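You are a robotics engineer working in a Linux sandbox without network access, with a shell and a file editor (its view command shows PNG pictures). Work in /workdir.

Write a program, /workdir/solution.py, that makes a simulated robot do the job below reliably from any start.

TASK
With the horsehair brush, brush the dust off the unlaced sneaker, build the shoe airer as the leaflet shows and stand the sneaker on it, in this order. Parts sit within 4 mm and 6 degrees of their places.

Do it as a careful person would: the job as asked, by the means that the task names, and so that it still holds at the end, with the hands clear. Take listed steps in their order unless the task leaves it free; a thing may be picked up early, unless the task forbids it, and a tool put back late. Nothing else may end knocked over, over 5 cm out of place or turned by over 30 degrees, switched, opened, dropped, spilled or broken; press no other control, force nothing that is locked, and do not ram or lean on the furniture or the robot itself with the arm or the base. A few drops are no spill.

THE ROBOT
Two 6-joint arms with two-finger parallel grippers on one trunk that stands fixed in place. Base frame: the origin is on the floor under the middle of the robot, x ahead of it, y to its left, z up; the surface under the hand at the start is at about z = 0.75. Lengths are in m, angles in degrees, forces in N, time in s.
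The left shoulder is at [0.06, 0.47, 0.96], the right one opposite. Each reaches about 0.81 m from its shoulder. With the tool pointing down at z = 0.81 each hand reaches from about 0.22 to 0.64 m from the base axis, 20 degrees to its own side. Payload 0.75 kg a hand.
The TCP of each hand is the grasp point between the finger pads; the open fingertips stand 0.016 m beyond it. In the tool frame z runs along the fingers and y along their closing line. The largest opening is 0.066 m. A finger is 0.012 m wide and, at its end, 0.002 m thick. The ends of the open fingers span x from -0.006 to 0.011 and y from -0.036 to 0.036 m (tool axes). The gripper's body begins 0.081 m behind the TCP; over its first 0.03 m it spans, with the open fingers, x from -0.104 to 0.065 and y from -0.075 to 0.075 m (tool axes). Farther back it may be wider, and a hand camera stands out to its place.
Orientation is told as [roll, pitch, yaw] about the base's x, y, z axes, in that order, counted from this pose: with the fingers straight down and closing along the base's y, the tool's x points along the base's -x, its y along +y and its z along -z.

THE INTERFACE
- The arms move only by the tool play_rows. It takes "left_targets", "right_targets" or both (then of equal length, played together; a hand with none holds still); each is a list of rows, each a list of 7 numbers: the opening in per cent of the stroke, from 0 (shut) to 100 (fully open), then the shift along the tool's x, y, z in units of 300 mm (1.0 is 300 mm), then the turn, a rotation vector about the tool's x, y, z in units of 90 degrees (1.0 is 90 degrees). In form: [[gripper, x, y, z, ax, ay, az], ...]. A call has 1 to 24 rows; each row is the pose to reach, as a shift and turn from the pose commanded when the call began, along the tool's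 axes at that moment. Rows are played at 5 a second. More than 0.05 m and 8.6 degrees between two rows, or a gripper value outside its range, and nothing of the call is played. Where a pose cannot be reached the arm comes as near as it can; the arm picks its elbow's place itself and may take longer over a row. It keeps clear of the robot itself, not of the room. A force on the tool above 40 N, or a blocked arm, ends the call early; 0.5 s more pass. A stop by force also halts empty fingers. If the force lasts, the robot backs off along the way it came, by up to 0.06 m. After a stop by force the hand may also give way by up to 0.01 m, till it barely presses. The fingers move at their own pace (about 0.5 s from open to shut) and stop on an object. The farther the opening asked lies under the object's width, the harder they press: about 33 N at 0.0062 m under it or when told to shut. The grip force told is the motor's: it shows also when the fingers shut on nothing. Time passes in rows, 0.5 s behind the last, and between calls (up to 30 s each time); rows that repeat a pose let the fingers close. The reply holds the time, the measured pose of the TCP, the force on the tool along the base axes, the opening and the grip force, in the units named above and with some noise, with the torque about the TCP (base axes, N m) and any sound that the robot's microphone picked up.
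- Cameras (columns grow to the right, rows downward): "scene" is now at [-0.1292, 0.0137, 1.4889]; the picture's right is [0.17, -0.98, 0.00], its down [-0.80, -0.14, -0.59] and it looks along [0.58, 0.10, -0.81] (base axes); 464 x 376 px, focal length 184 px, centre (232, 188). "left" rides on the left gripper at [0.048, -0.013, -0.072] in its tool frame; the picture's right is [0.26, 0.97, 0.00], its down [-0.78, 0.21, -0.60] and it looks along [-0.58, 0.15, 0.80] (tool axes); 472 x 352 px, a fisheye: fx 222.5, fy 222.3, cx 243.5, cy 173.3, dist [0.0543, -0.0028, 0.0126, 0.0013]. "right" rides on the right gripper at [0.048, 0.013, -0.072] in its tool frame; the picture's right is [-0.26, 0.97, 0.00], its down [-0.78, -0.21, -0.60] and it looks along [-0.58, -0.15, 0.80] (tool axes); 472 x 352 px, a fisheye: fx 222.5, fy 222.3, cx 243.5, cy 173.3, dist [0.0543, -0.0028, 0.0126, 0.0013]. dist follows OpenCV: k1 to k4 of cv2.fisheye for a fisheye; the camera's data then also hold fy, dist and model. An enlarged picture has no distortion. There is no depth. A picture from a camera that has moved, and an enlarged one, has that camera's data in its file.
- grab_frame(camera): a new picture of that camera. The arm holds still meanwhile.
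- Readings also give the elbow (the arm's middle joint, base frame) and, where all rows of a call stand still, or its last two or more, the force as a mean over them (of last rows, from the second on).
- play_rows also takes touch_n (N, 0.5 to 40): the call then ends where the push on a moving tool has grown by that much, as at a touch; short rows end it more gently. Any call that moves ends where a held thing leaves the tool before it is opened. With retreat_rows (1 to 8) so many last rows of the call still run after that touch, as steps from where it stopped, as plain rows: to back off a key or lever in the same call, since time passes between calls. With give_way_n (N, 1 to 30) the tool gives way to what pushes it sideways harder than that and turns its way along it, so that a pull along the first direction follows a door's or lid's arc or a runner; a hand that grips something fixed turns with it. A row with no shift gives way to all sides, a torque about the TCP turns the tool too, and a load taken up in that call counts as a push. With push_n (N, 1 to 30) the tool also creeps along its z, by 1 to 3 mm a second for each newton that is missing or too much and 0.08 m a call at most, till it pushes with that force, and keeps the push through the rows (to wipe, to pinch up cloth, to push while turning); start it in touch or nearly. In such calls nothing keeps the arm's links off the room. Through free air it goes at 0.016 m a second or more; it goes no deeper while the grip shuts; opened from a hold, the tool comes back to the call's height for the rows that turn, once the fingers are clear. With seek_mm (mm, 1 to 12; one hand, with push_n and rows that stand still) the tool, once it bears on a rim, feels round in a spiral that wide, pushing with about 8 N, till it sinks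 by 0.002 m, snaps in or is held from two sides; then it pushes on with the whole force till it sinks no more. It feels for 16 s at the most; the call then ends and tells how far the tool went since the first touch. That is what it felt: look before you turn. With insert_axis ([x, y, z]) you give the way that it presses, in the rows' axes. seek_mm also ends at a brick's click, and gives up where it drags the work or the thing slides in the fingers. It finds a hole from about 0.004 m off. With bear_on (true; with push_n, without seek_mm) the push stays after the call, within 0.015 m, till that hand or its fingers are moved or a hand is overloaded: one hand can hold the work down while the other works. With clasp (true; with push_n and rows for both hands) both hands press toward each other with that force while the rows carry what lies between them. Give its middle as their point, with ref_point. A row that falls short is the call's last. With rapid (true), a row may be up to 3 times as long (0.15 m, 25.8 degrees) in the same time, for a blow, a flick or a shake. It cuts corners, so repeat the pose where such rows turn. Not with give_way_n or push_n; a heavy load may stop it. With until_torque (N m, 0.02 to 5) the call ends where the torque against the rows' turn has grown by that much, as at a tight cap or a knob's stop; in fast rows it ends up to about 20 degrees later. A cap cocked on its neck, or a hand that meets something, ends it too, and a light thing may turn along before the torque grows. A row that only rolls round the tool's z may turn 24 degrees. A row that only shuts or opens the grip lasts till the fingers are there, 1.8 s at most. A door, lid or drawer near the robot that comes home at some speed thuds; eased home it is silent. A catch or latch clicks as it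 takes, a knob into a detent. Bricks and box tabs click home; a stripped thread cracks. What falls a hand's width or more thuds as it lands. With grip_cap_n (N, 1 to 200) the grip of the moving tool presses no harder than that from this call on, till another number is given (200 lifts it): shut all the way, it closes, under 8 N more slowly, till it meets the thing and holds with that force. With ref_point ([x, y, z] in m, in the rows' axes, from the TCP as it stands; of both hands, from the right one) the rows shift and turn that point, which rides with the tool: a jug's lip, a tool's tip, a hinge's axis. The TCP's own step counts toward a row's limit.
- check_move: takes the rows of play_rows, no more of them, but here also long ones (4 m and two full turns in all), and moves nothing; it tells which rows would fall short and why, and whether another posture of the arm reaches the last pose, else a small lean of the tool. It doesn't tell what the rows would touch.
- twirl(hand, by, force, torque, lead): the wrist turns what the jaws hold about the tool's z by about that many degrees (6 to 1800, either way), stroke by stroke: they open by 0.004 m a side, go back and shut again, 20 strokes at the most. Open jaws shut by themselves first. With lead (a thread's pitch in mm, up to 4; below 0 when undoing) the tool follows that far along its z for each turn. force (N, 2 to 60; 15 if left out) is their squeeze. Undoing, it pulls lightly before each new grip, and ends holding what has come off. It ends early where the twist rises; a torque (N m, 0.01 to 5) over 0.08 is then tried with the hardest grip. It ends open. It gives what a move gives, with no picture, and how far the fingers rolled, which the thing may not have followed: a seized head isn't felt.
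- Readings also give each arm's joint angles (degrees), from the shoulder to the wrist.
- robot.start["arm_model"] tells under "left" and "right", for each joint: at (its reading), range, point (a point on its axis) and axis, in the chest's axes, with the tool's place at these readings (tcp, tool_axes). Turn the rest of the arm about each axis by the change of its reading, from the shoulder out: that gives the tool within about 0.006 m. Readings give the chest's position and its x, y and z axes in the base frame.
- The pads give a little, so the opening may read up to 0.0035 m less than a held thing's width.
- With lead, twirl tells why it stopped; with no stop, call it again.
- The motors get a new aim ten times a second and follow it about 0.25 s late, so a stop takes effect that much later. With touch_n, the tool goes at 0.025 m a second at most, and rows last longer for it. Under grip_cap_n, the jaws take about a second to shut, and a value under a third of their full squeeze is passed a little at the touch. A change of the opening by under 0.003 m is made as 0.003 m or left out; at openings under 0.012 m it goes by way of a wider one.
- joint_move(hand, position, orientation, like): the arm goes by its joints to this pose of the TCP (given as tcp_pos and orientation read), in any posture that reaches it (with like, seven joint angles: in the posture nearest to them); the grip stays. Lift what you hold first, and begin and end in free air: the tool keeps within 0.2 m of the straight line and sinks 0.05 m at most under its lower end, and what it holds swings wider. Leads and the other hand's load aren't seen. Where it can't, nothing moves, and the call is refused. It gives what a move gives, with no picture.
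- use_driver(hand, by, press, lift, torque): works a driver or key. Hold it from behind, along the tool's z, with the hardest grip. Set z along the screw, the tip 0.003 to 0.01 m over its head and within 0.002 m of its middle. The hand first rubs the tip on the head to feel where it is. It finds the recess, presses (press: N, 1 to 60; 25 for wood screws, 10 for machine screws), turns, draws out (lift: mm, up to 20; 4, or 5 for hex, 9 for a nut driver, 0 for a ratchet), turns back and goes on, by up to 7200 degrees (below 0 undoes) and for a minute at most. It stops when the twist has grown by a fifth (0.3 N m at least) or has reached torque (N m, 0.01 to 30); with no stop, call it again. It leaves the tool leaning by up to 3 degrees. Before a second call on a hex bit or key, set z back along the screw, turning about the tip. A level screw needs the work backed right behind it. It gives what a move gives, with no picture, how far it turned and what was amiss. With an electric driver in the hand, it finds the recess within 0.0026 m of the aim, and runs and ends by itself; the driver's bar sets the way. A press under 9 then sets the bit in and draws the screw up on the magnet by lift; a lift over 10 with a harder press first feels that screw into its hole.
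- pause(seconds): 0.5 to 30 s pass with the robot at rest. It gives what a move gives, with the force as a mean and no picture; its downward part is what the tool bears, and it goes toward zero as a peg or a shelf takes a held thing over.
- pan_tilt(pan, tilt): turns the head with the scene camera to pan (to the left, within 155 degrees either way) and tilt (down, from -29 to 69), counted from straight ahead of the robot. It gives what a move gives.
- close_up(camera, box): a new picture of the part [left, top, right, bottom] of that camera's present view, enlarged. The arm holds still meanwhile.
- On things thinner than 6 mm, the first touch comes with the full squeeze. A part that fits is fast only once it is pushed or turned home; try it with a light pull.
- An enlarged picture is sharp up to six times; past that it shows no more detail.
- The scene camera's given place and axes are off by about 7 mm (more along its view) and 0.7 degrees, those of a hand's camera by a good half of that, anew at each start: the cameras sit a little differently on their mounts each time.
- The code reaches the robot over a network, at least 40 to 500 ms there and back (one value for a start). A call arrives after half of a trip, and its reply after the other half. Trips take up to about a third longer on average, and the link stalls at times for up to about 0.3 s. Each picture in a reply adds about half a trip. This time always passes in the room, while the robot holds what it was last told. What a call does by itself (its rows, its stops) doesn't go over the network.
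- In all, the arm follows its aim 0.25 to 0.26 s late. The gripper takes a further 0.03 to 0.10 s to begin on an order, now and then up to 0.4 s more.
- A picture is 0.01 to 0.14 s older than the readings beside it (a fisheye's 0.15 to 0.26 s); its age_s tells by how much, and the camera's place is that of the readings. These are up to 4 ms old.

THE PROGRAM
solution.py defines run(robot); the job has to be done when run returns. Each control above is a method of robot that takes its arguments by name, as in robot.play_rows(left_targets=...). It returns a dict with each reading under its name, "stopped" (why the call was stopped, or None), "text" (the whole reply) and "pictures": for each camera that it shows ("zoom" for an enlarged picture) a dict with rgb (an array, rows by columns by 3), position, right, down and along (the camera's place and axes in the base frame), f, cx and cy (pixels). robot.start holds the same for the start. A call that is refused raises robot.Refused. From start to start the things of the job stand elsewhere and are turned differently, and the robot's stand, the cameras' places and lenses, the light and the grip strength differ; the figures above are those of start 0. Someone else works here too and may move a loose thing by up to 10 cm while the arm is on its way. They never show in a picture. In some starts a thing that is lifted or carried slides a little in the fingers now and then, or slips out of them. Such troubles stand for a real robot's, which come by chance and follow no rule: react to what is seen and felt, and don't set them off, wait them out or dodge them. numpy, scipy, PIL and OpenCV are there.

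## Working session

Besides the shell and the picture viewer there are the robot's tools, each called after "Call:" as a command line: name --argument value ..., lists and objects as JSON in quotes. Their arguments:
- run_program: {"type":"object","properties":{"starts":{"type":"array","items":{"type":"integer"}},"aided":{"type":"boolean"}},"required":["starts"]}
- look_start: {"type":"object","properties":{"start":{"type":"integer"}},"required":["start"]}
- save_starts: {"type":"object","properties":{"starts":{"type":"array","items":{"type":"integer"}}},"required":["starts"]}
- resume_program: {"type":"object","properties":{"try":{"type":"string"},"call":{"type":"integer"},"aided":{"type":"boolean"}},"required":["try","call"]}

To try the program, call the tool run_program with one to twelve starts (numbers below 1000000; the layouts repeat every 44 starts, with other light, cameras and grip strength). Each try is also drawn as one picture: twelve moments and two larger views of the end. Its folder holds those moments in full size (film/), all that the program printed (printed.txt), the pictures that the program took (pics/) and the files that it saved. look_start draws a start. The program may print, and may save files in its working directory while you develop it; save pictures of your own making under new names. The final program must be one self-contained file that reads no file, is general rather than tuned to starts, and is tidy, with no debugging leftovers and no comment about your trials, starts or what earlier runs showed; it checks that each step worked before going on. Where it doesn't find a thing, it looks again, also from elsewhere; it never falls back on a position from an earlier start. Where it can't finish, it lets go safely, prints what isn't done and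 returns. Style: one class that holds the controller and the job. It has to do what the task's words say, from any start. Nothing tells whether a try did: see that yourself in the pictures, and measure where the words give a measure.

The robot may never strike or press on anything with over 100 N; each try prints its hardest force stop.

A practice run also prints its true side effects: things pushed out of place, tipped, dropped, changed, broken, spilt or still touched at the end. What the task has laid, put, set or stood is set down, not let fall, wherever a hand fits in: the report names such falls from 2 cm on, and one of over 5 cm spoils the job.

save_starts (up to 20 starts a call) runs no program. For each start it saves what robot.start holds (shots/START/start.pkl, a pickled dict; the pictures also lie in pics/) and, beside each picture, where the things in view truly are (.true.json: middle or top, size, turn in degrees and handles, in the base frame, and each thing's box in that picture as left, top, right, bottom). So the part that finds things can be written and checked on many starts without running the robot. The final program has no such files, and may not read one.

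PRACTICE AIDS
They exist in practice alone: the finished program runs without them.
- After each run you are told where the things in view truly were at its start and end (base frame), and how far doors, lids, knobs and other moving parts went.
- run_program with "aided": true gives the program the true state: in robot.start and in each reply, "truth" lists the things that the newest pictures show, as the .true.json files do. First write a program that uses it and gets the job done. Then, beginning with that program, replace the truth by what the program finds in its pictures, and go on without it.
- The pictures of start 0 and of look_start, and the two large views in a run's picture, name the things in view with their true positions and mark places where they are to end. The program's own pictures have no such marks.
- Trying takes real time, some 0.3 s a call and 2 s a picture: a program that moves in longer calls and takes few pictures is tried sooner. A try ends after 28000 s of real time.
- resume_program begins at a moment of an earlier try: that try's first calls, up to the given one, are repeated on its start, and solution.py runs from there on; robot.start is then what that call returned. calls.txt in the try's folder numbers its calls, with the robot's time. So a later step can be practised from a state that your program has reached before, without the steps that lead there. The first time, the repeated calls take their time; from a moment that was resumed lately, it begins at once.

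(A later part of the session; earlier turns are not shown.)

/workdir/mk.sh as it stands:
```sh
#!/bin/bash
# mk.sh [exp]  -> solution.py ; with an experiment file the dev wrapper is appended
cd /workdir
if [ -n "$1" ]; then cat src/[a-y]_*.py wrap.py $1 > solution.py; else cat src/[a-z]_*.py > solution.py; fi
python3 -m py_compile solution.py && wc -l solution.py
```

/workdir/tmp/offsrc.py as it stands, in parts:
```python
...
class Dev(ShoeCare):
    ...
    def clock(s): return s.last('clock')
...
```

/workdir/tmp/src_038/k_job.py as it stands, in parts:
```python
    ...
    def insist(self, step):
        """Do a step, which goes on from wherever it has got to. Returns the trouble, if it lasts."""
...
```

```bash
cd /workdir; for k in 28 29 30 31; do echo "=== $k"; grep -v '  m \|off place\|STATION\|CLEAN\| picked' runs/038_start$k/dev.txt | cut -c1-210; done
```

```text
=== 28
#0 CHECKPOINT prepare
#21 FIND slat
#22 FOUND (313 -228 756.0 y-0.2)up[0. 0. 1.] (314 -185 756.0 y0.1)up[0. 0. 1.] (313 -357 756.0 y-0.1)up[0. 0. 1.] (314 -314 756.0 y-0.1)up[0. 0. 1.] (313 -271 756.0 y-0.1)up[0. 0. 1.] 5s
#22 FIND heel stop
#23 FOUND (313 -400 756.0 y-0.2)up[0. 0. 1.] 3s
#23 FIND brush
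#24 FOUND (487 -117 750.0 y-86.5)up[0. 0. 1.] 2s
#24 FIND sneaker
#25 FOUND (578 124 749.0 y-53.8)up[0. 0. 1.] 4s
#25 CHECKPOINT calibrate_arms
#47 CHECKPOINT brush_sneaker
#48 PICK brush right cost 1.5 grasp [-40.   0.  37.   9.  -0. 180.] lean 0 t=106
#64 PICK sneaker left cost 12.8 grasp [-65.  35.  79.   9.  -9.   8.] lean 0 t=137
#350 PUT sneaker left (220 220 -6.0 y-75.0)
#363 RELEASED sneaker off [2.4 3.9 0.  0.  0.  0.9] misplaced [3.3 6.  0. ]  t=934
#364 PICK sneaker left cost 15.3 grasp [-65. -35.  79.  -9.  -9.  -8.] lean 0 t=934
#449 TROUBLE RuntimeError('the brush or the sneaker has slid in the fingers') clean<clean<brush_sneaker t=1157
#449 CHECKPOINT t1
#449 RECOVER
#450 PUT sneaker left (225 219 -5.9 y-74.0)
#463 RELEASED sneaker off [ 1.3  0.2  0.  -0.  -0.  -0.6] misplaced [1.9 1.6 0. ]  t=1186
#463 PUT brush right (0 -60 4.0 y-90.0)
#480 RELEASED brush off [ 0.2 -2.   0.   0.   0.  -0.5] misplaced [0.4 2.5 0. ]  t=1216
#492 PICK brush right cost 1.5 grasp [ -43.    0.   36.    5.   -0. -180.] lean 0 t=1216
#506 PICK sneaker left cost 17.3 grasp [-65. -35.  79.  -9.  -9.  -8.] lean 0 t=1248
#628 TROUBLE RuntimeError('the sneaker has shifted in the fingers') watch_load<watch_load<hues<hues<clean<clean<brush_sneaker t=1595
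#628 CHECKPOINT t2
#628 RECOVER
#629 PUT sneaker left (225 218 -5.9 y-74.6)
#642 RELEASED sneaker off [ 0.5  2.4  0.   0.  -0.   0.2] misplaced [0.7 2.8 0. ]  t=1633
#642 PUT brush right (-1 -61 4.0 y-90.4)
#658 RELEASED brush off [ 0.9 -1.2  0.  -0.  -0.  -0.5] misplaced [1.1 1.7 0. ]  t=1660
#670 PICK brush right cost 1.5 grasp [ -43.    0.   36.    5.   -0. -180.] lean 0 t=1660
#684 PICK sneaker left cost 19.3 grasp [-65. -35.  79.  -9.  -9.  -8.] lean 0 t=1692
#808 PUT sneaker left (190 220 -6.0 y-90.0)
#821 RELEASED sneaker off [ 1.   3.2  0.   0.   0.  -0.5] misplaced [1.4 4.3 0. ]  t=2064
#821 CHECKPOINT return_brush
#821 PUT brush right (175 -104 -6.0 y-86.1)
#839 RELEASED brush off [ 0.8  0.2  0.  -0.  -0.  -0.5] misplaced [0.9 0.6 0. ]  t=2096
#839 CHECKPOINT build_airer
#841 PICK side left cost 1.2 grasp [ -0.  -1.  53.  -8.  -8. -90.] lean 0 t=2096
#850 PUT side left (58 0 4.0 y-0.0)
#866 RELEASED side off [ 1.  -0.2  0.   0.   0.   0.1] misplaced [1.2 0.2 0. ]  t=2145
#867 PICK side left cost 0.6 grasp [ -0.  -4.  52.   0.   0. -90.] lean 0 t=2145
#868 CHECKPOINT end
=== 29
#0 CHECKPOINT prepare
#21 FIND slat
#22 FOUND (401 -137 756.0 y-0.7)up[0. 0. 1.] (402 -94 756.0 y-0.7)up[0. 0. 1.] (400 -266 756.0 y-0.7)up[0. 0. 1.] (400 -223 756.0 y-0.7)up[0. 0. 1.] (401 -180 756.0 y-0.8)up[0. 0. 1.] 6s
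#22 FIND heel stop
#23 FOUND (399 -309 756.0 y-0.8)up[0. 0. 1.] 3s
#23 FIND brush
#24 FOUND (562 -59 750.0 y85.7)up[0. 0. 1.] 2s
#24 FIND sneaker
#25 FOUND (627 201 749.0 y-85.1)up[0. 0. 1.] 4s
#25 CHECKPOINT calibrate_arms
#49 CHECKPOINT brush_sneaker
#50 PICK brush right cost 17.7 grasp [-28.   0.  36.   0.  -0. 180.] lean -22 t=108
#60 PUT brush right (0 -60 4.0 y90.0)
#76 RELEASED brush off [ 0.5 -0.6  0.   0.   0.  -0. ] misplaced [0.5 0.6 0. ]  t=152
#76 PICK brush right cost 2.3 grasp [ -43.    0.   36.    5.   -0. -180.] lean 0 t=152
#91 PICK sneaker left cost 14.9 grasp [-65.  35.  79.   9.  -9.   8.] lean 0 t=178
#94 TROUBLE RuntimeError('the sneaker is not where it was') watch<pick<pick<carry<bring<brush_sneaker t=187
#94 CHECKPOINT t1
#94 RECOVER
#97 FIND sneaker
#98 FOUND (711 220 750.9 y-73.6)up[-0.02 -0.01  1.  ] 10s
#98 PUT brush right (1 -60 4.0 y89.6)
#115 RELEASED brush off [-1.1  1.9  0.   0.  -0.   0.1] misplaced [1.1 1.9 0. ]  t=235
#127 PICK brush right cost 2.4 grasp [ -43.    0.   36.    5.   -0. -180.] lean 0 t=235
#143 PICK sneaker left cost 20.7 grasp [-65. -35.  79.  -9.  -9.  -8.] lean 21 t=268
#234 TROUBLE RuntimeError("a pose is out of the right hand's reach") go<rub<rub<clean<clean<brush_sneaker t=522
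#234 CHECKPOINT t2
#234 RECOVER
#235 PUT sneaker left (189 221 -6.0 y-89.7)
#250 RELEASED sneaker off [ 1.8 -1.1  0.   0.   0.  -0.4] misplaced [2.2 2.  0. ]  t=552
#250 PUT brush right (0 -61 4.1 y89.2)
#267 RELEASED brush off [-0.5  1.1  0.   0.   0.  -0. ] misplaced [0.5 1.1 0. ]  t=581
#279 PICK brush right cost 2.4 grasp [ -43.    0.   36.    5.   -0. -180.] lean 0 t=581
#294 PICK sneaker left cost 15.4 grasp [-65.  35.  79.   9.  -9.   8.] lean 0 t=613
#545 PUT sneaker left (220 220 -6.0 y-75.1)
#558 RELEASED sneaker off [ 3.5 -1.3  0.   0.   0.  -0.5] misplaced [4.  2.5 0. ]  t=1246
#559 PICK sneaker left cost 17.4 grasp [-65. -35.  79.  -9.  -9.  -8.] lean 0 t=1246
#760 PUT sneaker left (190 220 -6.0 y-90.1)
#773 RELEASED sneaker off [-0.2  2.   0.   0.   0.  -2.2] misplaced [2.3 7.2 0. ]  t=1803
#773 CHECKPOINT return_brush
#773 PUT brush right (0 -60 4.0 y90.0)
#790 RELEASED brush off [-0.8  0.6  0.   0.   0.  -0.3] misplaced [0.9 0.9 0. ]  t=1847
#790 PICK brush right cost 14.1 grasp [ 22.   0.  38.   0. -20.   0.] lean 0 t=1847
#799 PUT brush right (149 -134 -6.0 y85.9)
#817 RELEASED brush off [-0.  -3.5  0.  -0.  -0.   1.9] misplaced [0.7 5.4 0. ]  t=1895
#817 CHECKPOINT build_airer
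#819 PICK side left cost 1.1 grasp [ -0.  -4.  52.   0.   0. -90.] lean 0 t=1895
#828 PUT side left (58 0 4.0 y-0.0)
#845 RELEASED side off [0.4 0.8 0.  0.  0.  0.2] misplaced [0.7 0.8 0. ]  t=1941
#846 PICK side left cost 0.9 grasp [ -0.  -4.  52.   0.   0. -90.] lean 0 t=1941
#855 PUT side left (-58 0 4.0 y-0.0)
#871 RELEASED side off [0.4 0.  0.  0.  0.  0. ] misplaced [0.5 0.  0. ]  t=1984
#872 PICK heel stop right cost 17.7 grasp [-25.   0.  39.   0. -10.   0.] lean -24 t=1984
#881 PUT heel stop right (0 -66 62.6 y0.4)
#898 RELEASED heel stop off [-0.4 -0.4  0.   0.   0.   0.3] misplaced [0.4 0.7 0. ]  t=2033
#898 PICK heel stop left cost 1.1 grasp [  1.   0.  39.   0. -10.   0.] lean 0 t=2033
#909 PUT heel stop left (-0 110 38.3 y0.4)
#925 RELEASED heel stop off [ 0.8 -0.2  0.   0.   0.  -0.3] misplaced [0.8 0.5 0. ]  t=2075
#926 PICK slat right cost 13.6 grasp [ 4.  0. 21.  0.  0.  0.] lean 0 t=2075
#935 PUT slat right (0 -110 68.6 y0.4)
#951 RELEASED slat off [-0.2  0.6  0.   0.   0.  -0.4] misplaced [0.2 1.1 0. ]  t=2137
#951 PICK slat left cost 7.7 grasp [-22.   0.  21.   0.   0.   0.] lean -10 t=2137
#962 PUT slat left (0 66 44.4 y0.4)
#978 RELEASED slat off [-1.8 -0.3  0.   0.   0.  -0.1] misplaced [1.8 0.4 0. ]  t=2181
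#979 PICK slat right cost 8.4 grasp [ -2.   0.  24.   0. -20.   0.] lean 0 t=2181
#988 PUT slat right (-0 -66 62.6 y0.4)
#1004 RELEASED slat off [-0.3  0.   0.   0.   0.  -0. ] misplaced [0.3 0.1 0. ]  t=2225
#1004 PICK slat left cost 1.6 grasp [  1.   0.  23.   0. -10.   0.] lean 0 t=2225
#1007 CHECKPOINT end
=== 30
#0 CHECKPOINT prepare
#21 FIND slat
#22 FOUND (358 -140 756.0 y-0.3)up[0. 0. 1.] (358 -183 756.0 y-0.5)up[0. 0. 1.] (357 -312 756.0 y-0.3)up[0. 0. 1.] (358 -226 756.0 y-0.5)up[0. 0. 1.] (358 -269 756.0 y-0.4)up[0. 0. 1.] 5s
#22 FIND heel stop
#23 FOUND (357 -355 756.0 y-0.5)up[0. 0. 1.] 4s
#23 FIND brush
#24 FOUND (545 -54 750.0 y70.8)up[0. 0. 1.] 2s
#24 FIND sneaker
#25 FOUND (590 169 749.0 y-87.9)up[0. 0. 1.] 4s
#25 CHECKPOINT calibrate_arms
#46 CHECKPOINT brush_sneaker
#47 PICK brush right cost 8.1 grasp [ -2.   0.  38.   0. -20.   0.] lean -8 t=111
#57 PUT brush right (0 -60 4.0 y90.0)
#73 RELEASED brush off [ 0.9 -1.1  0.   0.   0.  -0.8] misplaced [1.2 1.8 0. ]  t=161
#73 PICK brush right cost 1.5 grasp [41.  0. 36.  0. -3.  0.] lean 0 t=161
#87 PICK sneaker left cost 13.3 grasp [-65.  35.  79.   9.  -9.   8.] lean 0 t=186
#247 TROUBLE RuntimeError('the brush or the sneaker has slid in the fingers') clean<clean<brush_sneaker t=629
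#247 CHECKPOINT t1
#247 RECOVER
#248 PUT sneaker left (230 140 -6.9 y-87.8)
#261 RELEASED sneaker off [ 0.6  3.4  0.   0.  -0.   0.3] misplaced [0.9 4.  0. ]  t=658
#261 PUT brush right (0 -60 4.0 y-90.0)
#278 RELEASED brush off [-0.5  0.1  0.   0.   0.  -0. ] misplaced [0.5 0.1 0. ]  t=691
#290 PICK brush right cost 1.4 grasp [-40.   0.  37.   9.  -0. 180.] lean 0 t=691
#305 PICK sneaker left cost 15.3 grasp [-65.  35.  79.   9.  -9.   8.] lean 0 t=729
#473 PUT sneaker left (220 220 -6.0 y-75.0)
#486 RELEASED sneaker off [1.6 5.6 0.  0.  0.  2.1] misplaced [ 3.5 10.3  0. ]  t=1208
#487 PICK sneaker left cost 15.4 grasp [-65. -35.  79.  -9.  -9.  -8.] lean 0 t=1208
#635 TROUBLE RuntimeError('the brush or the sneaker has slid in the fingers') clean<clean<brush_sneaker t=1646
#635 CHECKPOINT t2
#635 RECOVER
#636 PUT sneaker left (226 220 -5.9 y-72.8)
#649 RELEASED sneaker off [ 1.  -3.3  0.  -0.   0.  -0.5] misplaced [1.5 4.5 0. ]  t=1676
#649 PUT brush right (0 -60 4.0 y90.0)
#666 RELEASED brush off [ 2.4 -1.7  0.   0.   0.  -0.4] misplaced [2.5 2.  0. ]  t=1708
#678 PICK brush right cost 1.5 grasp [41.  0. 36.  0. -3.  0.] lean 0 t=1708
#693 PICK sneaker left cost 17.4 grasp [-65. -35.  79.  -9.  -9.  -8.] lean 0 t=1746
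#831 CHECKPOINT end
=== 31
#0 CHECKPOINT prepare
#21 FIND slat
#22 FOUND (356 -126 756.0 y0.4)up[0. 0. 1.] (356 -83 756.0 y0.5)up[0. 0. 1.] (357 -169 756.0 y0.3)up[0. 0. 1.] (357 -255 756.0 y0.4)up[0. 0. 1.] (357 -212 756.0 y0.5)up[0. 0. 1.] 6s
#22 FIND heel stop
#23 FOUND (386 -303 756.0 y-3.2)up[0. 0. 1.] 3s
#23 FIND brush
#24 FOUND (540 36 750.0 y78.5)up[0. 0. 1.] 2s
#24 FIND sneaker
#25 FOUND (598 287 749.0 y-97.7)up[0. 0. 1.] 3s
#25 CHECKPOINT calibrate_arms
#48 CHECKPOINT brush_sneaker
#49 PICK brush right cost 10.6 grasp [-29.   0.  38.   0. -30.   0.] lean -8 t=98
#59 PUT brush right (0 -60 4.0 y90.0)
#75 RELEASED brush off [ 0.8 -0.9  0.   0.   0.  -0.3] misplaced [0.9 1.2 0. ]  t=140
#75 PICK brush right cost 2.1 grasp [ 38.   0.  37.   0. -12.   0.] lean 0 t=140
#90 PICK sneaker left cost 13.8 grasp [-65.  35.  79.   9.  -9.   8.] lean 0 t=162
#370 PUT sneaker left (220 220 -6.0 y-75.0)
#383 RELEASED sneaker off [ 0.9 -0.4  0.   0.   0.  -0.4] misplaced [1.3 1.3 0. ]  t=858
#384 PICK sneaker left cost 15.4 grasp [-65. -35.  79.  -9.  -9.  -8.] lean 0 t=858
#646 TROUBLE RuntimeError('the brush or the sneaker has slid in the fingers') clean<clean<brush_sneaker t=1526
#646 CHECKPOINT t1
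#646 RECOVER
#647 PUT sneaker left (220 219 -6.0 y-75.5)
#660 RELEASED sneaker off [ 1.1 -1.4  0.   0.  -0.  -1.6] misplaced [2.6 5.1 0. ]  t=1555
#660 PUT brush right (0 -60 4.0 y90.0)
#677 RELEASED brush off [ 0.5  2.2  0.   0.   0.  -0.8] misplaced [0.8 2.9 0. ]  t=1580
#689 PICK brush right cost 2.0 grasp [ 38.   0.  37.   0. -12.   0.] lean 0 t=1580
#705 PICK sneaker left cost 17.4 grasp [-65. -35.  79.  -9.  -9.  -8.] lean 0 t=1608
#730 PUT sneaker left (190 220 -6.0 y-90.0)
#743 RELEASED sneaker off [ 0.8  5.2  0.   0.   0.  -0. ] misplaced [0.9 5.3 0. ]  t=1691
#743 CHECKPOINT return_brush
#743 PUT brush right (0 -60 4.0 y90.0)
#760 RELEASED brush off [ 1.3  0.3  0.   0.   0.  -1. ] misplaced [1.7 1.2 0. ]  t=1736
#760 PICK brush right cost 4.5 grasp [-29.   0.  38.   0. -30.   0.] lean 0 t=1736
#770 PUT brush right (185 -53 -6.0 y77.4)
#787 RELEASED brush off [ 1.5 -5.9  0.   0.  -0.  -0.7] misplaced [1.7 6.5 0. ]  t=1778
#787 CHECKPOINT build_airer
#789 PICK side left cost 1.1 grasp [ -0.  -4.  52.   0.   0. -90.] lean 0 t=1778
#798 PUT side left (58 0 4.0 y-0.0)
#814 RELEASED side off [ 1.1 -0.3  0.   0.   0.   0.2] misplaced [1.6 0.3 0. ]  t=1818
#815 PICK side left cost 0.9 grasp [ -0.  -4.  52.   0.   0. -90.] lean 0 t=1818
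#824 PUT side left (-58 0 4.0 y0.0)
#840 RELEASED side off [ 0.3 -0.2  0.   0.   0.  -0. ] misplaced [0.4 0.2 0. ]  t=1858
#841 PICK heel stop right cost 22.2 grasp [-28.   0.  40.   0. -20.   0.] lean -30 t=1858
#850 PUT heel stop right (0 -66 62.6 y-0.1)
#867 RELEASED heel stop off [-0.6  0.7  0.   0.   0.   0.2] misplaced [0.6 1.  0. ]  t=1902
#867 PICK heel stop left cost 0.8 grasp [ 4.  0. 38.  0.  0.  0.] lean 0 t=1902
#876 PUT heel stop left (0 110 38.3 y-0.1)
#892 RELEASED heel stop off [-1.   0.3  0.   0.   0.   0.2] misplaced [1.  0.6 0. ]  t=1939
#893 PICK slat left cost 10.1 grasp [  1.   0.  23.   0. -10.   0.] lean -10 t=1939
#903 PUT slat left (0 66 44.4 y-0.1)
#919 RELEASED slat off [-0.   0.1  0.   0.   0.   0.1] misplaced [0.1 0.2 0. ]  t=2002
#920 PICK slat right cost 7.3 grasp [  1.   0.  23.   0. -10.   0.] lean 0 t=2002
#929 PUT slat right (0 -66 62.6 y-0.1)
#945 RELEASED slat off [-0.6  0.2  0.   0.   0.   0.2] misplaced [0.6 0.4 0. ]  t=2041
#945 PICK slat left cost 1.2 grasp [ 4.  0. 21.  0.  0.  0.] lean 0 t=2041
#954 PUT slat left (0 22 50.4 y-0.1)
#970 RELEASED slat off [0.3 0.2 0.  0.  0.  0.2] misplaced [0.3 0.4 0. ]  t=2078
#971 PICK slat right cost 4.2 grasp [ -2.   0.  24.   0. -20.   0.] lean 0 t=2078
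#980 PUT slat right (0 -22 56.5 y-0.1)
#997 RELEASED slat off [ 0.9  0.6  0.   0.   0.  -0.1] misplaced [0.9 0.8 0. ]  t=2118
#998 PICK slat right cost 2.3 grasp [  1.   0.  23.   0. -10.   0.] lean 0 t=2118
#1007 PUT slat right (0 -66 62.6 y-0.1)
#1023 RELEASED slat off [0.4 0.6 0.  0.  0.  0. ] misplaced [0.4 0.7 0. ]  t=2154
#1024 PICK slat right cost 2.7 grasp [ 4.  0. 21.  0.  0.  0.] lean -10 t=2154
#1032 CHECKPOINT end
```

```bash
cd /workdir; for k in 28 30 31 29; do echo "=== $k"; grep 'CLEAN\|TROUBLE\|PICK sn' runs/038_start$k/dev.txt | cut -c1-190; done; for k in 24 25; do tail -1 runs/035_start$k/printed.txt; done
```

```text
=== 28
#64 PICK sneaker left cost 12.8 grasp [-65.  35.  79.   9.  -9.   8.] lean 0 t=137
#100 CLEAN 0 gain 0.026 [26.  1.] [64 64] holds [-3. -0. -7. -2. -0. -1.] [ 1.  0. -2.  1. -0. -0.] t=235
#114 CLEAN 1 gain 0.049 [49.] [62] holds [-2. -0. -7. -2. -1. -1.] [ 1.  0. -2.  1. -1. -0.] t=273
#128 CLEAN 2 gain 0.038 [38.] [64] holds [-0.  0. -6. -1.  0. -1.] [ 2.  0. -2.  1. -1. -0.] t=311
#142 CLEAN 3 gain 0.028 [28.] [64] holds [-2.  0. -7. -2. -0. -1.] [ 2.  0. -2.  1. -1. -0.] t=347
#166 CLEAN 4 gain 0.025 [24.  1.] [64 64] holds [-2.  0. -7. -2.  0. -0.] [ 2.  0. -2.  2. -1. -0.] t=418
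#181 CLEAN 5 gain 0.032 [32.] [31] holds [-2.  0. -7. -2.  0. -0.] [ 2.  0. -2.  1. -1. -0.] t=457
#196 CLEAN 6 gain 0.034 [34.] [40] holds [-2.  0. -7. -1. -0.  0.] [ 2.  0. -2.  1. -1. -0.] t=498
#212 CLEAN 7 gain 0.043 [43.] [35] holds [-2.  0. -7. -2.  0. -0.] [ 2.  0. -2.  1. -1. -1.] t=542
#229 CLEAN 8 gain 0.040 [40.] [35] holds [-3.  0. -8. -2.  1. -1.] [ 2.  0. -2.  2. -1. -0.] t=587
#245 CLEAN 9 gain 0.027 [27.] [57] holds [-3.  0. -7. -2.  0. -0.] [ 2.  0. -2.  2. -1. -1.] t=629
#259 CLEAN 10 gain 0.047 [47.] [64] holds [-3. -0. -8. -2.  1. -1.] [ 2.  0. -2.  2. -1. -1.] t=669
#274 CLEAN 11 gain 0.044 [44.] [58] holds [-3. -0. -8. -3.  2.  0.] [ 2.  0. -2.  2. -2. -1.] t=709
#288 CLEAN 12 gain 0.036 [36.] [64] holds [-3. -0. -8. -4.  3.  0.] [ 3.  0. -2.  2. -2. -1.] t=747
#302 CLEAN 13 gain 0.030 [30.] [64] holds [-4. -0. -8. -2.  7.  1.] [ 3.  0. -2.  3. -2. -1.] t=780
#316 CLEAN 14 gain 0.029 [29.] [62] holds [-4. -0. -7. -4. 12. -0.] [ 3.  1. -2.  3. -2. -1.] t=819
#350 CLEAN 15 gain 0.036 [12. 26. -1.] [64 64 64] holds [-5. -0. -6. -3. 18.  2.] [ 3.  1. -2.  2. -2. -1.] t=909
#364 PICK sneaker left cost 15.3 grasp [-65. -35.  79.  -9.  -9.  -8.] lean 0 t=934
#389 CLEAN 16 gain 0.034 [34.] [40] holds [ 1. -0. -0.  1.  2.  2.] [ 3.  0. -2.  3. -2. -1.] t=996
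#423 CLEAN 17 gain 0.000 [nan nan nan] [0 0 0] holds [ 0. -0. -2.  1.  5.  2.] [  7.   1.  -2.   7. -25.   1.] t=1087
#449 CLEAN 18 gain 0.027 [23.  4.] [30 31] holds [ 0. -0. -2.  1.  5.  1.] [  8.   1.  -2.   6. -27.   0.] t=1157
#449 TROUBLE RuntimeError('the brush or the sneaker has slid in the fingers') clean<clean<brush_sneaker t=1157
#506 PICK sneaker left cost 17.3 grasp [-65. -35.  79.  -9.  -9.  -8.] lean 0 t=1248
#534 CLEAN 19 gain 0.039 [39.] [51] holds [ 1. -0. -2. -0.  1.  2.] [ 0.  0. -0.  2. -0. -0.] t=1317
#550 CLEAN 20 gain 0.042 [42.] [42] holds [ 0. -0. -2. -1.  2.  2.] [-0.  0. -0.  2. -0. -0.] t=1370
#577 CLEAN 21 gain 0.024 [23.  1.] [13 11] holds [-1. -1. -4. -1.  3.  2.] [ 0.  0. -0.  2. -0. -0.] t=1449
#591 CLEAN 22 gain 0.027 [27.] [53] holds [-1. -1. -5.  0.  4.  2.] [ 0.  0.  0.  1. -0. -0.] t=1485
#628 TROUBLE RuntimeError('the sneaker has shifted in the fingers') watch_load<watch_load<hues<hues<clean<clean<brush_sneaker t=1595
#684 PICK sneaker left cost 19.3 grasp [-65. -35.  79.  -9.  -9.  -8.] lean 0 t=1692
#732 CLEAN 23 gain 0.011 [-1.  1.  0.] [37 39 38] holds [-2.  1. -6.  5. 15. -2.] [-0. -0. -1.  2.  0.  0.] t=1820
#746 CLEAN 24 gain 0.032 [32.] [14] holds [-4.  0. -3.  2. 14. -1.] [-0.  0. -1.  2. -0. -0.] t=1857
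#760 CLEAN 25 gain 0.036 [36.] [64] holds [-4. -0. -3.  2. 17. -2.] [-0.  0. -1.  2. -0. -0.] t=1897
#794 CLEAN 26 gain 0.000 [20. 20. -3.] [4 5 5] holds [-4. -1.  2.  3. 22. -2.] [-0.  0. -1.  1. -1. -1.] t=1987
#808 CLEAN 27 gain 0.045 [45.] [64] holds [-2. -1. -1.  5. 24. -4.] [-0.  0. -1.  1. -1. -1.] t=2028
=== 30
#87 PICK sneaker left cost 13.3 grasp [-65.  35.  79.   9.  -9.   8.] lean 0 t=186
#113 CLEAN 0 gain 0.027 [27.] [64] holds [ 2. -0. -5. -2.  3. -2.] [ 1. -0. -1.  1. -4.  0.] t=260
#127 CLEAN 1 gain 0.044 [44.] [64] holds [ 1. -0. -5. -3.  3. -1.] [ 1. -0. -2.  1. -4.  0.] t=298
#141 CLEAN 2 gain 0.035 [35.] [64] holds [ 1. -0. -6. -3.  3. -1.] [ 2. -0. -1.  1. -8.  0.] t=337
#175 CLEAN 3 gain 0.030 [15. 16. -1.] [64 64 64] holds [ 1.  0. -6. -2.  4. -1.] [  3.  -0.  -0.   3. -12.   0.] t=437
#199 CLEAN 4 gain 0.025 [25. -0.] [64 64] holds [ 1.  0. -6. -3.  4. -1.] [  4.  -0.  -1.   3. -12.   0.] t=507
#213 CLEAN 5 gain 0.033 [33.] [34] holds [ 1.  0. -6. -3.  4. -1.] [  7.  -0.   1.   4. -18.   1.] t=545
#230 CLEAN 6 gain 0.033 [33.] [37] holds [ 2.  0. -6. -2.  3.  0.] [  8.  -0.   1.   4. -22.   1.] t=590
#247 CLEAN 7 gain 0.046 [46.] [44] holds [ 1.  0. -6. -3.  4. -1.] [  8.   0.   2.   4. -26.   1.] t=629
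#247 TROUBLE RuntimeError('the brush or the sneaker has slid in the fingers') clean<clean<brush_sneaker t=629
#305 PICK sneaker left cost 15.3 grasp [-65.  35.  79.   9.  -9.   8.] lean 0 t=729
#343 CLEAN 8 gain 0.050 [ 6. 44.] [42 42] holds [ 2.  0. -1. -2. -1. -0.] [ 0.  0. -3. -0. -2.  0.] t=835
#358 CLEAN 9 gain 0.033 [33.] [57] holds [ 1.  0. -1. -3.  0. -1.] [ 1.  0. -3. -0. -6.  0.] t=878
#372 CLEAN 10 gain 0.046 [46.] [64] holds [ 1.  0. -3. -3.  1. -2.] [ 2.  0. -3.  0. -6.  0.] t=917
#387 CLEAN 11 gain 0.047 [47.] [58] holds [ 1.  0. -2. -3.  1. -1.] [  2.  -0.  -3.   0. -10.   0.] t=956
#401 CLEAN 12 gain 0.033 [33.] [64] holds [ 0.  0. -4. -7.  2. -1.] [  3.  -0.  -3.   0. -11.   0.] t=993
#415 CLEAN 13 gain 0.028 [28.] [64] holds [-0.  0. -3. -3.  6. -1.] [  3.  -0.  -3.   1. -11.   0.] t=1026
#439 CLEAN 14 gain 0.024 [19.  5.] [64 64] holds [-1. -0. -3. -4. 14.  0.] [  4.  -0.  -2.   1. -14.   0.] t=1088
#473 CLEAN 15 gain 0.037 [-1. 11. 27.] [64 64 64] holds [-3. -0. -3. -4. 21.  1.] [  3.  -0.  -2.   2. -15.   0.] t=1179
#487 PICK sneaker left cost 15.4 grasp [-65. -35.  79.  -9.  -9.  -8.] lean 0 t=1208
#513 CLEAN 16 gain 0.039 [39.] [64] holds [ 0. -0.  2. -1.  0.  2.] [  4.  -0.  -2.   2. -15.   0.] t=1281
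#527 CLEAN 17 gain 0.037 [37.] [19] holds [-1. -0.  1. -1.  1.  2.] [  4.  -0.  -2.   2. -18.   1.] t=1321
#564 CLEAN 18 gain 0.023 [12. 12. -0.] [39 39 40] holds [ 1. -0.  0. -2.  1.  1.] [  5.  -0.  -1.   3. -18.   1.] t=1439
#580 CLEAN 19 gain 0.030 [30.] [59] holds [-0. -0.  0. -1.  2.  2.] [  6.  -0.  -1.   3. -22.   1.] t=1490
#596 CLEAN 20 gain 0.041 [41.] [41] holds [-1. -0.  1. -0.  2.  1.] [  6.  -0.  -0.   4. -24.   1.] t=1532
#635 CLEAN 21 gain 0.000 [-3.  3. -5.] [3 3 3] holds [-3. -1.  3. -1. -2.  2.] [  8.   0.  -0.   3. -32.   0.] t=1646
#635 TROUBLE RuntimeError('the brush or the sneaker has slid in the fingers') clean<clean<brush_sneaker t=1646
#693 PICK sneaker left cost 17.4 grasp [-65. -35.  79.  -9.  -9.  -8.] lean 0 t=1746
#718 CLEAN 22 gain 0.030 [30.] [28] holds [-0. -0. -0. -0.  2.  2.] [ 0. -0. -2.  1. -2.  0.] t=1810
#756 CLEAN 23 gain 0.013 [15. -6.  4.] [33 30 35] holds [-1. -0.  0.  2.  9.  1.] [ 2. -0. -2.  2. -9.  0.] t=1916
#770 CLEAN 24 gain 0.033 [33.] [13] holds [-1. -0.  0.  2. 12.  1.] [ 2. -0. -2.  1. -9.  0.] t=1958
#784 CLEAN 25 gain 0.035 [35.] [64] holds [-2. -1.  3.  1. 13.  2.] [ 2. -0. -2.  1. -9.  0.] t=2000
#818 CLEAN 26 gain 0.010 [18. 10.  7.] [4 8 5] holds [ 0. -2.  0.  2. 24. -1.] [-2.  2. -8.  9. 13. -3.] t=2110
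=== 31
#90 PICK sneaker left cost 13.8 grasp [-65.  35.  79.   9.  -9.   8.] lean 0 t=162
#116 CLEAN 0 gain 0.029 [29.] [64] holds [ 0.  0.  0. -1.  0. -2.] [ 0.  0. -1.  1. -1. -0.] t=227
#130 CLEAN 1 gain 0.057 [57.] [63] holds [ 1.  0. -1. -3.  0. -2.] [ 1.  0. -1.  2. -1. -1.] t=261
#144 CLEAN 2 gain 0.038 [38.] [64] holds [ 1.  0. -1. -2.  0. -1.] [ 0.  1. -2.  2. -1. -1.] t=296
#158 CLEAN 3 gain 0.027 [27.] [64] holds [ 1.  0. -2. -3.  0. -1.] [ 1.  1. -1.  2. -1. -1.] t=328
#173 CLEAN 4 gain 0.038 [38.] [64] holds [ 1.  0. -2. -3.  1. -2.] [ 1.  1. -1.  2. -1. -1.] t=363
#187 CLEAN 5 gain 0.041 [41.] [28] holds [ 1.  0. -2. -3.  1. -2.] [ 1.  1. -1.  3. -1. -1.] t=397
#202 CLEAN 6 gain 0.034 [34.] [38] holds [ 1.  0. -1. -2.  0. -1.] [ 1.  1. -1.  3. -1. -1.] t=435
#219 CLEAN 7 gain 0.052 [52.] [44] holds [ 1.  0. -1. -2.  1. -1.] [ 1.  1. -1.  3. -1. -1.] t=473
#249 CLEAN 8 gain 0.064 [ 8. 57.] [39 37] holds [ 1.  0. -2. -2.  1. -1.] [ 2.  1. -1.  2. -0. -1.] t=548
#265 CLEAN 9 gain 0.029 [29.] [56] holds [ 0.  0. -2. -3.  1. -1.] [ 2.  1. -1.  2. -1. -1.] t=585
#279 CLEAN 10 gain 0.046 [46.] [64] holds [ 0.  0. -2. -1.  1. -1.] [ 2.  1. -1.  3. -1. -1.] t=618
#294 CLEAN 11 gain 0.047 [47.] [58] holds [-0.  0. -2. -3.  2. -1.] [ 2.  1. -1.  4. -1. -1.] t=655
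#308 CLEAN 12 gain 0.033 [33.] [64] holds [ 1.  0. -4. -4.  2. -2.] [ 2.  1. -1.  3. -1. -1.] t=688
#322 CLEAN 13 gain 0.030 [30.] [64] holds [-0.  0. -4. -7.  6. -0.] [ 2.  1. -1.  3. -1. -1.] t=717
#336 CLEAN 14 gain 0.032 [32.] [64] holds [-1.  0. -3. -3.  8. -1.] [ 2.  1. -1.  3. -1. -1.] t=752
#370 CLEAN 15 gain 0.033 [21. 16. -4.] [64 64 64] holds [-3. -0. -2. -4. 19.  1.] [ 2.  1. -1.  3. -2. -1.] t=835
#384 PICK sneaker left cost 15.4 grasp [-65. -35.  79.  -9.  -9.  -8.] lean 0 t=858
#410 CLEAN 16 gain 0.047 [47.] [64] holds [-0. -0.  0. -1.  2.  1.] [ 2.  1. -1.  2. -2. -1.] t=921
#444 CLEAN 17 gain 0.000 [42. -3.  4.] [3 3 3] holds [-1. -0. -1. -0.  4.  1.] [ 3.  1. -1.  2. -1. -1.] t=1020
#474 CLEAN 18 gain 0.021 [21. -0.] [39 36] holds [-1. -0. -1. -1.  6.  1.] [ 3.  1. -0.  2. -1. -1.] t=1097
#491 CLEAN 19 gain 0.032 [32.] [56] holds [-2. -0. -1. -1.  6.  1.] [ 3.  1. -0.  4. -2. -1.] t=1140
#508 CLEAN 20 gain 0.052 [52.] [42] holds [-1. -0. -0. -1.  7.  1.] [ 3.  1. -0.  4. -2. -1.] t=1183
#523 CLEAN 21 gain 0.045 [45.] [61] holds [-1. -0. -0. -1.  8.  1.] [ 3.  1. -0.  4. -2. -1.] t=1222
#537 CLEAN 22 gain 0.031 [31.] [64] holds [ 0. -0. -2. -1.  9.  1.] [ 3.  1. -0.  4. -2. -1.] t=1259
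#564 CLEAN 23 gain 0.015 [15. -0.] [38 38] holds [-1.  0.  1. -0.  8.  2.] [ 4.  1. -1.  3. -2. -1.] t=1332
#578 CLEAN 24 gain 0.033 [33.] [26] holds [-2.  0.  3. -0.  9.  2.] [ 4.  1. -1.  3. -2. -1.] t=1360
#612 CLEAN 25 gain 0.032 [17. 15.  1.] [64 64 64] holds [-0.  2.  6.  2. 19.  0.] [ 4.  1. -1.  2. -2. -1.] t=1437
#646 CLEAN 26 gain 0.036 [-2. 13. 26.] [9 9 9] holds [ 6.  3.  7.  0. 18.  2.] [ 4.  1. -1.  2. -2. -1.] t=1526
#646 TROUBLE RuntimeError('the brush or the sneaker has slid in the fingers') clean<clean<brush_sneaker t=1526
#705 PICK sneaker left cost 17.4 grasp [-65. -35.  79.  -9.  -9.  -8.] lean 0 t=1608
#730 CLEAN 27 gain 0.026 [26.] [64] holds [-1.  0. -3. -3.  4. -0.] [-1.  0. -4.  1. -0. -0.] t=1660
=== 29
#91 PICK sneaker left cost 14.9 grasp [-65.  35.  79.   9.  -9.   8.] lean 0 t=178
#94 TROUBLE RuntimeError('the sneaker is not where it was') watch<pick<pick<carry<bring<brush_sneaker t=187
#143 PICK sneaker left cost 20.7 grasp [-65. -35.  79.  -9.  -9.  -8.] lean 21 t=268
#172 CLEAN 16 gain 0.044 [44.] [64] holds [-2. -0. -2. -2. -4.  2.] [ 1. -0. -2.  2. -0.  0.] t=338
#186 CLEAN 17 gain 0.043 [43.] [14] holds [-2. -0. -2. -2. -4.  2.] [ 1. -0. -2.  2. -0.  0.] t=373
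#212 CLEAN 18 gain 0.022 [22. -0.] [36 35] holds [-3.  0. -1. -3. -3.  2.] [ 1. -0. -2.  3. -1.  0.] t=449
#229 CLEAN 19 gain 0.031 [31.] [56] holds [-2. -0. -1. -3. -3.  2.] [ 1. -0. -2.  2. -1.  0.] t=505
#234 TROUBLE RuntimeError("a pose is out of the right hand's reach") go<rub<rub<clean<clean<brush_sneaker t=522
#294 PICK sneaker left cost 15.4 grasp [-65.  35.  79.   9.  -9.   8.] lean 0 t=613
#321 CLEAN 0 gain 0.037 [37.] [64] holds [-0.  0. -1. -2. -0. -2.] [ 1. -0. -1.  2.  0.  0.] t=681
#337 CLEAN 1 gain 0.052 [52.] [64] holds [ 0.  0. -1. -3. -0. -2.] [ 1. -0. -1.  2.  0.  0.] t=720
#351 CLEAN 2 gain 0.037 [37.] [64] holds [ 0.  0. -2. -2. -0. -1.] [ 2. -0. -1.  2.  0.  0.] t=756
#367 CLEAN 3 gain 0.033 [33.] [63] holds [ 0.  0. -2. -2.  0. -1.] [ 2. -0. -1.  2.  0.  0.] t=795
#381 CLEAN 4 gain 0.029 [29.] [64] holds [ 0.  0. -1. -3.  1. -1.] [ 2. -0. -2.  2.  0.  0.] t=828
#395 CLEAN 5 gain 0.037 [37.] [18] holds [-0.  0. -2. -3.  1. -1.] [ 2. -0. -2.  2. -0.  0.] t=862
#411 CLEAN 6 gain 0.034 [34.] [31] holds [-0.  0. -2. -2.  1. -1.] [ 2. -0. -2.  2. -0.  0.] t=905
#428 CLEAN 7 gain 0.050 [50.] [43] holds [ 0.  0. -2. -3.  1. -1.] [ 2. -0. -2.  2. -0.  0.] t=941
#445 CLEAN 8 gain 0.050 [50.] [39] holds [ 0.  0. -1. -2.  1. -1.] [ 2.  0. -2.  2. -0.  0.] t=981
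#460 CLEAN 9 gain 0.029 [29.] [57] holds [-0.  0. -1. -3.  1. -1.] [ 2. -0. -2.  2. -0.  0.] t=1019
#474 CLEAN 10 gain 0.049 [49.] [64] holds [-1. -0. -1. -2.  2. -2.] [ 3. -0. -2.  2. -0.  0.] t=1056
#489 CLEAN 11 gain 0.037 [37.] [53] holds [-1. -0. -1. -5.  3. -0.] [ 2. -0. -1.  2. -0.  0.] t=1090
#503 CLEAN 12 gain 0.034 [34.] [64] holds [ 0. -0. -3. -6.  3. -1.] [ 3.  0. -2.  2. -0.  0.] t=1125
#517 CLEAN 13 gain 0.028 [28.] [64] holds [-1. -0. -3. -4.  4. -0.] [ 3.  0. -2.  2. -0.  0.] t=1156
#531 CLEAN 14 gain 0.028 [28.] [64] holds [-0. -0. -3. -3.  6. -1.] [ 3.  0. -2.  2. -1. -0.] t=1190
#545 CLEAN 15 gain 0.039 [39.] [64] holds [-1. -0. -3. -2.  7. -1.] [ 3.  0. -2.  2. -1. -0.] t=1221
#559 PICK sneaker left cost 17.4 grasp [-65. -35.  79.  -9.  -9.  -8.] lean 0 t=1246
#589 CLEAN 20 gain 0.044 [44.] [35] holds [-0. -0.  2.  0.  1.  2.] [ 3.  0. -2.  2. -1. -0.] t=1320
#604 CLEAN 21 gain 0.045 [45.] [52] holds [-1. -0.  2. -0.  1.  2.] [ 3.  0. -2.  2. -1. -0.] t=1359
#618 CLEAN 22 gain 0.032 [32.] [64] holds [-0. -0.  2. -1.  2.  2.] [ 3.  0. -1.  2. -1. -0.] t=1397
#644 CLEAN 23 gain 0.015 [12.  3.] [35 35] holds [-1. -0.  3.  0.  1.  3.] [ 4.  0. -2.  2. -1. -0.] t=1472
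#678 CLEAN 24 gain 0.025 [17. 13. -5.] [62 61 61] holds [-4. -0.  4.  1.  2.  0.] [ 4.  0. -2.  2. -2. -0.] t=1555
#692 CLEAN 25 gain 0.034 [34.] [64] holds [-2.  0.  3.  1.  5.  1.] [ 4.  0. -2.  2. -2. -0.] t=1588
#726 CLEAN 26 gain 0.000 [35. -5. -5.] [3 5 5] holds [-2. -0.  4.  2. 12.  0.] [ 4.  0. -2.  2. -2. -0.] t=1677
#760 CLEAN 27 gain 0.042 [19. 24. -0.] [64 64 64] holds [-2. -1.  4.  2. 22. -1.] [ 4.  0. -2.  2. -2. -0.] t=1770
done 2027.4
done 2039.4
```

```bash
cd /workdir; cat src/j_brush*; sed -n 150,280p src/i_handle*
```

```text
    # ------------------------------------------------------------ brushing

    def brush_tool(self, at, brush, patch, k, offset):
        """The right tool's pose with the bristles at a patch's kth point, or off it along the
        patch's axes, for a pose of the sneaker."""
        return self.tool_for(self.arms[1], at @ shift(*patch.points[k] + patch.axes @ offset) @ brush)

    def brush_choices(self, patch):
        """The best ways to hold the brush to a patch that keep the hands apart; tight ones cost more."""
        left, right = self.arms
        tips = [(inverse(right.tool.at) @ world(part), part.shape) for part in right.fingers + self.brush.parts]
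        choices = []
        for brush in brush_poses(patch, np.sign(self.tool_for(right, np.eye(4))[0, 3])):
            tools = [self.brush_tool(world(self.sneaker), brush.at, patch, *end) for end in STROKE_ENDS]
            near = min(distance(frame(tool @ at, None, shape), finger, 20 * MM)
                       for tool in tools for at, shape in tips for finger in left.body[:4])
            far = min(distance(frame(tool, None, PALM), part, 20 * MM)
                      for tool in tools for part in left.body[:-1] + self.sneaker.parts)
            brush.cost += 4 * (near < 10 * MM or far < 15 * MM)
            if near > 4 * MM and far > 11 * MM:
                choices.append(brush)
        return sorted(choices, key=COST)[:8]

    def stations(self, patch):
        """Where to hold the sneaker, low over the foot and with a patch in the scene camera's view,
        and how to hold the brush to that patch."""
        facing, brushes = spin(z=-math.atan2(*patch.axes[1::-1, 2]) / DEG), self.brush_choices(patch)
        for tilt, heading in itertools.product((0, 15, 30), range(150, 286, 15)):
            turned = spin(y=-tilt, z=heading) @ facing
            middle = world(self.foot)[:3, 3] - (0, 0, apply(turned, self.sneaker.corners)[:, 2].min())
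            shown = unit(self.head.at[:3, 3] - middle) @ apply(turned, patch.axes[:, 2])
            cost = tilt / 30 + abs(heading - 210) / 90 + 12 * max(0, 0.55 - shown)
            for x, y, z, brush in itertools.product((-0.04, 0.03, 0.1), (-0.04, 0.03, 0.1),
                                                    (0.045, 0.075, 0.11, 0.15), brushes):
                yield Record(at=shift(*middle + (x, y, z)) @ turned, brush=brush.at, postures=[],
                             cost=cost + brush.cost + 15 * z)

    def reaches(self, patch, way):
        """Whether the hands reach all of a patch; adds their postures and efforts to the way."""
        left, right = self.arms
        way.joints = joints_for(left, self.tool_for(left, way.at))
        if way.joints is None:
            return False
        for end in (*STROKE_ENDS, (-1, STAND_OFF)):
            way.postures.append(joints_for(right, self.brush_tool(way.at, way.brush, patch, *end)))
            if way.postures[-1] is None or np.ptp(way.postures, axis=0).max() > 0.6:
                return False
        way.cost += effort(left, way.joints) + max(effort(right, joints) for joints in way.postures) - 2.3
        return True

    def has_room(self, patch, way):
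        """Whether both hands can get to their poses and have room there."""
        left, right = self.arms
        if self.clearance(left, way.joints, left.width) < 15 * MM:
            return False
        set_body(left, way.joints, left.width)
        free = (all(self.clearance(right, posture, right.width, self.sneaker.parts + left.body[:4]) > 10 * MM
                    for posture in way.postures)
                and self.route(right, true_forward(right, way.postures[-1])[0], (0, 30 * MM, 12 * MM)))
        set_body(left, left.joints, left.width)
        return free and self.route(left, self.tool_for(left, way.at))

    def station(self, patch):
        """The easiest way to have both hands at a patch."""
        ways = sorted(self.stations(patch), key=COST)
        while ways:
            way = ways.pop(0)
            if way.postures:
                if self.has_room(patch, way):
                    return way
            elif self.reaches(patch, way):
                bisect.insort(ways, way, key=COST)
        raise RuntimeError('the brush does not reach a part of the sneaker')

    def rub(self, patch, brush, depth):
        """Run the bristles to and fro over a patch, then take the brush away. Both arms give way
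        to the push, so after each round the strokes are shifted by what they have missed."""
        right, at, offset = self.arms[1], world(self.sneaker), np.array([0, 0, -depth])
        clear = self.brush_tool(at, brush, patch, -1, STAND_OFF)
        self.travel(right, clear)
        self.check_load(right)
        for _ in range(3):
            tools = [self.brush_tool(at, brush, patch, k, offset) for k in range(len(patch.points))]
            planned = self.go(right, *tools, pace=20 * MM)
            reached = (inverse(world(self.sneaker)) @ world(self.brush) @ inverse(brush))[:3, 3]
            missed = (patch.points[-1] - reached) @ patch.axes[:, 1]
            offset[1] = np.clip(offset[1] + 0.8 * missed, -8 * MM, 14 * MM)
            right.joints = planned  # lest the servo make up for the push
        self.go(right, clear, pace=20 * MM)
        self.rest_brush()

    def rest_brush(self):
        """Hold the brush out of the way and side-on to the scene camera, and measure it."""
        right, spot = self.arms[1], apply(world(self.board), (-0.02, -0.29, 0.17))
        sight = spot - self.head.at[:3, 3]
        self.travel(right, drawn_in(right, pose(spot) @ spin(z=math.atan2(sight[0], -sight[1]) / DEG) @ DOWN))
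        self.watch_load(right)

    def hues(self, patch):
        """How blue the spots of a patch look; not a number where they don't show plain leather.
        The dust is beige, so this grows as it comes off."""
        view = self.watch_load(self.arms[0])
        colours = np.log(cv2.GaussianBlur(view.rgb, (0, 0), 1.5) + 1)
        hues, square = colours[..., 2] - colours[..., 0], np.ones((7, 7))
        steep = cv2.morphologyEx(np.dstack([hues, colours[..., 1] / 4]), cv2.MORPH_GRADIENT, square)
        hues[(steep.max(2) > 0.07) | (view.rgb.mean(2) < 70)] = np.nan
        hues = sample(hues, project(view, apply(world(self.sneaker), patch.spots))[0])
        return np.where(hues > np.fmax.reduce(hues, None) - 0.15, hues, np.nan)

    def clean(self, patch):
        """Brush a patch, each time more firmly, till its hue has changed much at once, or has
        changed and changes no more."""
        if any(loosened(arm.hold.at) for arm in self.arms):
            raise RuntimeError('the brush or the sneaker has slid in the fingers')
        left, way = self.arms[0], self.station(patch)
        self.travel(left, self.tool_for(left, way.at))
        self.settle(left)
        hues = self.hues(patch)
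        for depth in (8, 10, 13):
            self.rub(patch, way.brush, depth * MM)
            before, hues = hues, self.hues(patch)
            changes = (hues - before)[np.isfinite(hues - before)]
            change = np.median(changes) if len(changes) > 5 else 0
            patch.gain += change
            if change > 0.026 or change < 0.006 and patch.gain > 0.012:
                break
        self.dusty.remove(patch)

    def pick(self, thing, way):
        """Take a thing from where it lies, or from the other hand."""
        arm, grasp, other = way.arm, way.grasp, self.partner(way.arm)
        self.grasp, arm.grasp, arm.opening = grasp, grasp, grasp.gape

        def above(height):
            return backed_off(world(thing) @ way.lean @ grasp.at, height)

        self.travel(arm, drawn_in(arm, above(grasp.depth + 0.03)))
        self.watch(arm, thing)
        self.go(arm, above(grasp.depth + 0.008), pace=10 * MM)
        self.watch(arm, thing)
        self.go(arm, above(grasp.depth + 0.002), above(0), pace=6 * MM)
        if norm(gap(arm.tool.at, above(0))[:3]) > 3 * MM:
            self.go(arm, above(0))
        if norm(gap(arm.tool.at, above(0))[:3]) < 6 * MM:
            # The fingers centre the thing between them; what is off along their faces stays.
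            arm.hold.at = moved(np.eye(4), gap(np.eye(4), inverse(arm.tool.at) @ above(0)) * (1, 0, 1, 0, 1, 0))
            self.grip(arm, 0, 2)
        if not has_hold(arm):
            self.withdraw(arm)
            self.forget(thing)
            raise RuntimeError('the fingers did not close on the %s' % thing.name)
        back = rolled_back(way.lean, arm.width) if thing is self.brush else np.eye(4)
        axes = pose(axes=world(thing)[:3, :3])
        arm.origin = make_place(thing.at, thing.parent, [axes.T @ step @ axes @ way.lean @ back for step in DROP_IN])
        arm.held, thing.parent, thing.at = thing, arm.hold, inverse(grasp.at) @ back
        thing.home = thing.home or arm.origin
        if other.held is thing:
            arm.origin, other.held = other.origin, None
            self.withdraw(other)
        self.lift(arm, 0.03)
        self.check_load(arm)

    def put(self, arm, place):
        """Lower the load into a place, and let go once it is down."""
        thing = arm.held

        def way_in(aside=0):
            return [self.tool_for(arm, world(place) @ shift(aside, aside) @ step) for step in place.entry]

        self.travel(arm, drawn_in(arm, shift(z=0.025) @ way_in()[0]))
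        for aside in np.array([0, 0, 1, -1, 0, 1.8, -1.8]) * MM:
            self.watch_load(arm, place)
            self.go(arm, way_in(aside)[0])
            self.watch_load(arm, place)
            self.go(arm, *way_in(aside)[1:], pace=3.5 * MM)
            self.watch_load(arm, place)
            if misplaced(thing, world(place) @ place.entry[-1])[2] < 1.8 * thing.slack:
                return self.release(arm, place)
            self.lift(arm, 0.03)
        raise RuntimeError('the %s does not go into its place' % thing.name)

    def withdraw(self, arm):
        self.grip(arm, arm.grasp.gape)
        self.go(arm, drawn_in(arm, backed_off(arm.tool.at, arm.grasp.depth + 0.02)), pace=10 * MM)
        self.park(arm)

    def release(self, arm, place):
        thing, arm.held = arm.held, None
        thing.parent, thing.at = place.parent, place.at
        self.withdraw(arm)
        self.refresh(thing)

    def carry(self, thing, way):
        if way.cost == math.inf:
            self.shunned.append(thing)
            raise RuntimeError('no hand can take the %s where it is to go' % thing.name)
        if way.arm.held is not thing:
            self.pick(thing, way)
        if way.place:
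            self.put(way.arm, way.place)

    def relay(self, thing, places, arms, grasps=None):
        """The cheapest way to a shelf from which one of the given hands can take a thing on."""
        shelves = self.shelves(thing)
        for shelf in shelves:
            shelf.cost += 4 + self.plan(thing, places, arms, grasps, world(shelf)).cost
        return self.plan(thing, shelves, self.arms) if shelves else Record(cost=math.inf)

    def hand_over(self, giver, grasps):
        """Hold a load aslant between the arms and take it with the other hand, which is returned."""
        thing, taker, best = giver.held, self.partner(giver), Record(cost=math.inf)
        self.watch_load(giver)
        for x, y, heading, lean in itertools.product((0.3, 0.4), (-0.08, 0.08), range(0, 360, 30), (-45, 45)):
            tool = shift(x, y, 0.93) @ spin(x=lean, z=heading) @ DOWN
            joints = joints_for(giver, tool) if within_reach(giver, tool) else None
            if joints is not None and self.clearance(giver, joints, giver.width) > 20 * MM:
                set_body(giver, joints, giver.width)
                way = self.plan(thing, [], [taker], grasps, world(thing))
                set_body(giver, giver.joints, giver.width)
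                way.cost, way.tool = way.cost + effort(giver, joints), tool
                best = min(best, way, key=COST)
        if best.cost < math.inf:
            self.travel(giver, best.tool)
            self.settle(giver)
            self.watch_load(giver)
        self.carry(thing, best)
        return taker

    def stand_up(self, thing, places):
        """Take a toppled thing to one of some places: from hand to hand, a quarter turn each time."""
        takings = {arm.name: [grasp for grasp in thing.takings if any(
            self.strain(arm, thing, grasp, world(place) @ place.entry[-1]) < math.inf for place in places)]
            for arm in self.arms}
        way = self.plan(thing, [], [self.partner(arm) for arm in self.arms if takings[arm.name]], thing.rescues)
        self.carry(thing, way)
        arm = self.hand_over(way.arm, BRUSH_ON_SIDE) if way.grasp in BRUSH_ON_BACK else way.arm
        arm = self.hand_over(arm, takings[self.partner(arm).name])
        self.watch_load(arm)
        self.carry(thing, self.plan(thing, places, [arm]))

    def bring(self, thing, places, arms, grasps=None):
        """Take a thing to one of some places, or with none given just take it; by way of a shelf
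        if one grasp can hardly do that."""
        if all(arm.held is not thing for arm in self.arms):
            self.refresh(thing)
            if toppled(thing):
                self.stand_up(thing, places + self.shelves(thing))
                if sits(thing, places):
                    return None
        way = self.plan(thing, places, arms, grasps)
        relay = self.relay(thing, places, arms, grasps) if way.cost > 10 else way
        if relay.cost < way.cost:
            self.carry(thing, relay)
            way = self.plan(thing, places, arms, grasps)
        self.carry(thing, way)
        return way
```

```bash
cd /workdir; cat > x5.py <<EOF
MAX_TROUBLES=6; MAX_CLOCK=1000; MAX_WALL=$(( $(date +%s) + 2160 ))
def experiment(s,T):
    for step in (s.prepare,s.calibrate_arms,s.build_airer,s.stand_sneaker):
        t=s.insist(step)
        if t: print(t); return
    print('done',s.clock())
EOF
./mk.sh x5.py
```

```text
2046 solution.py
```

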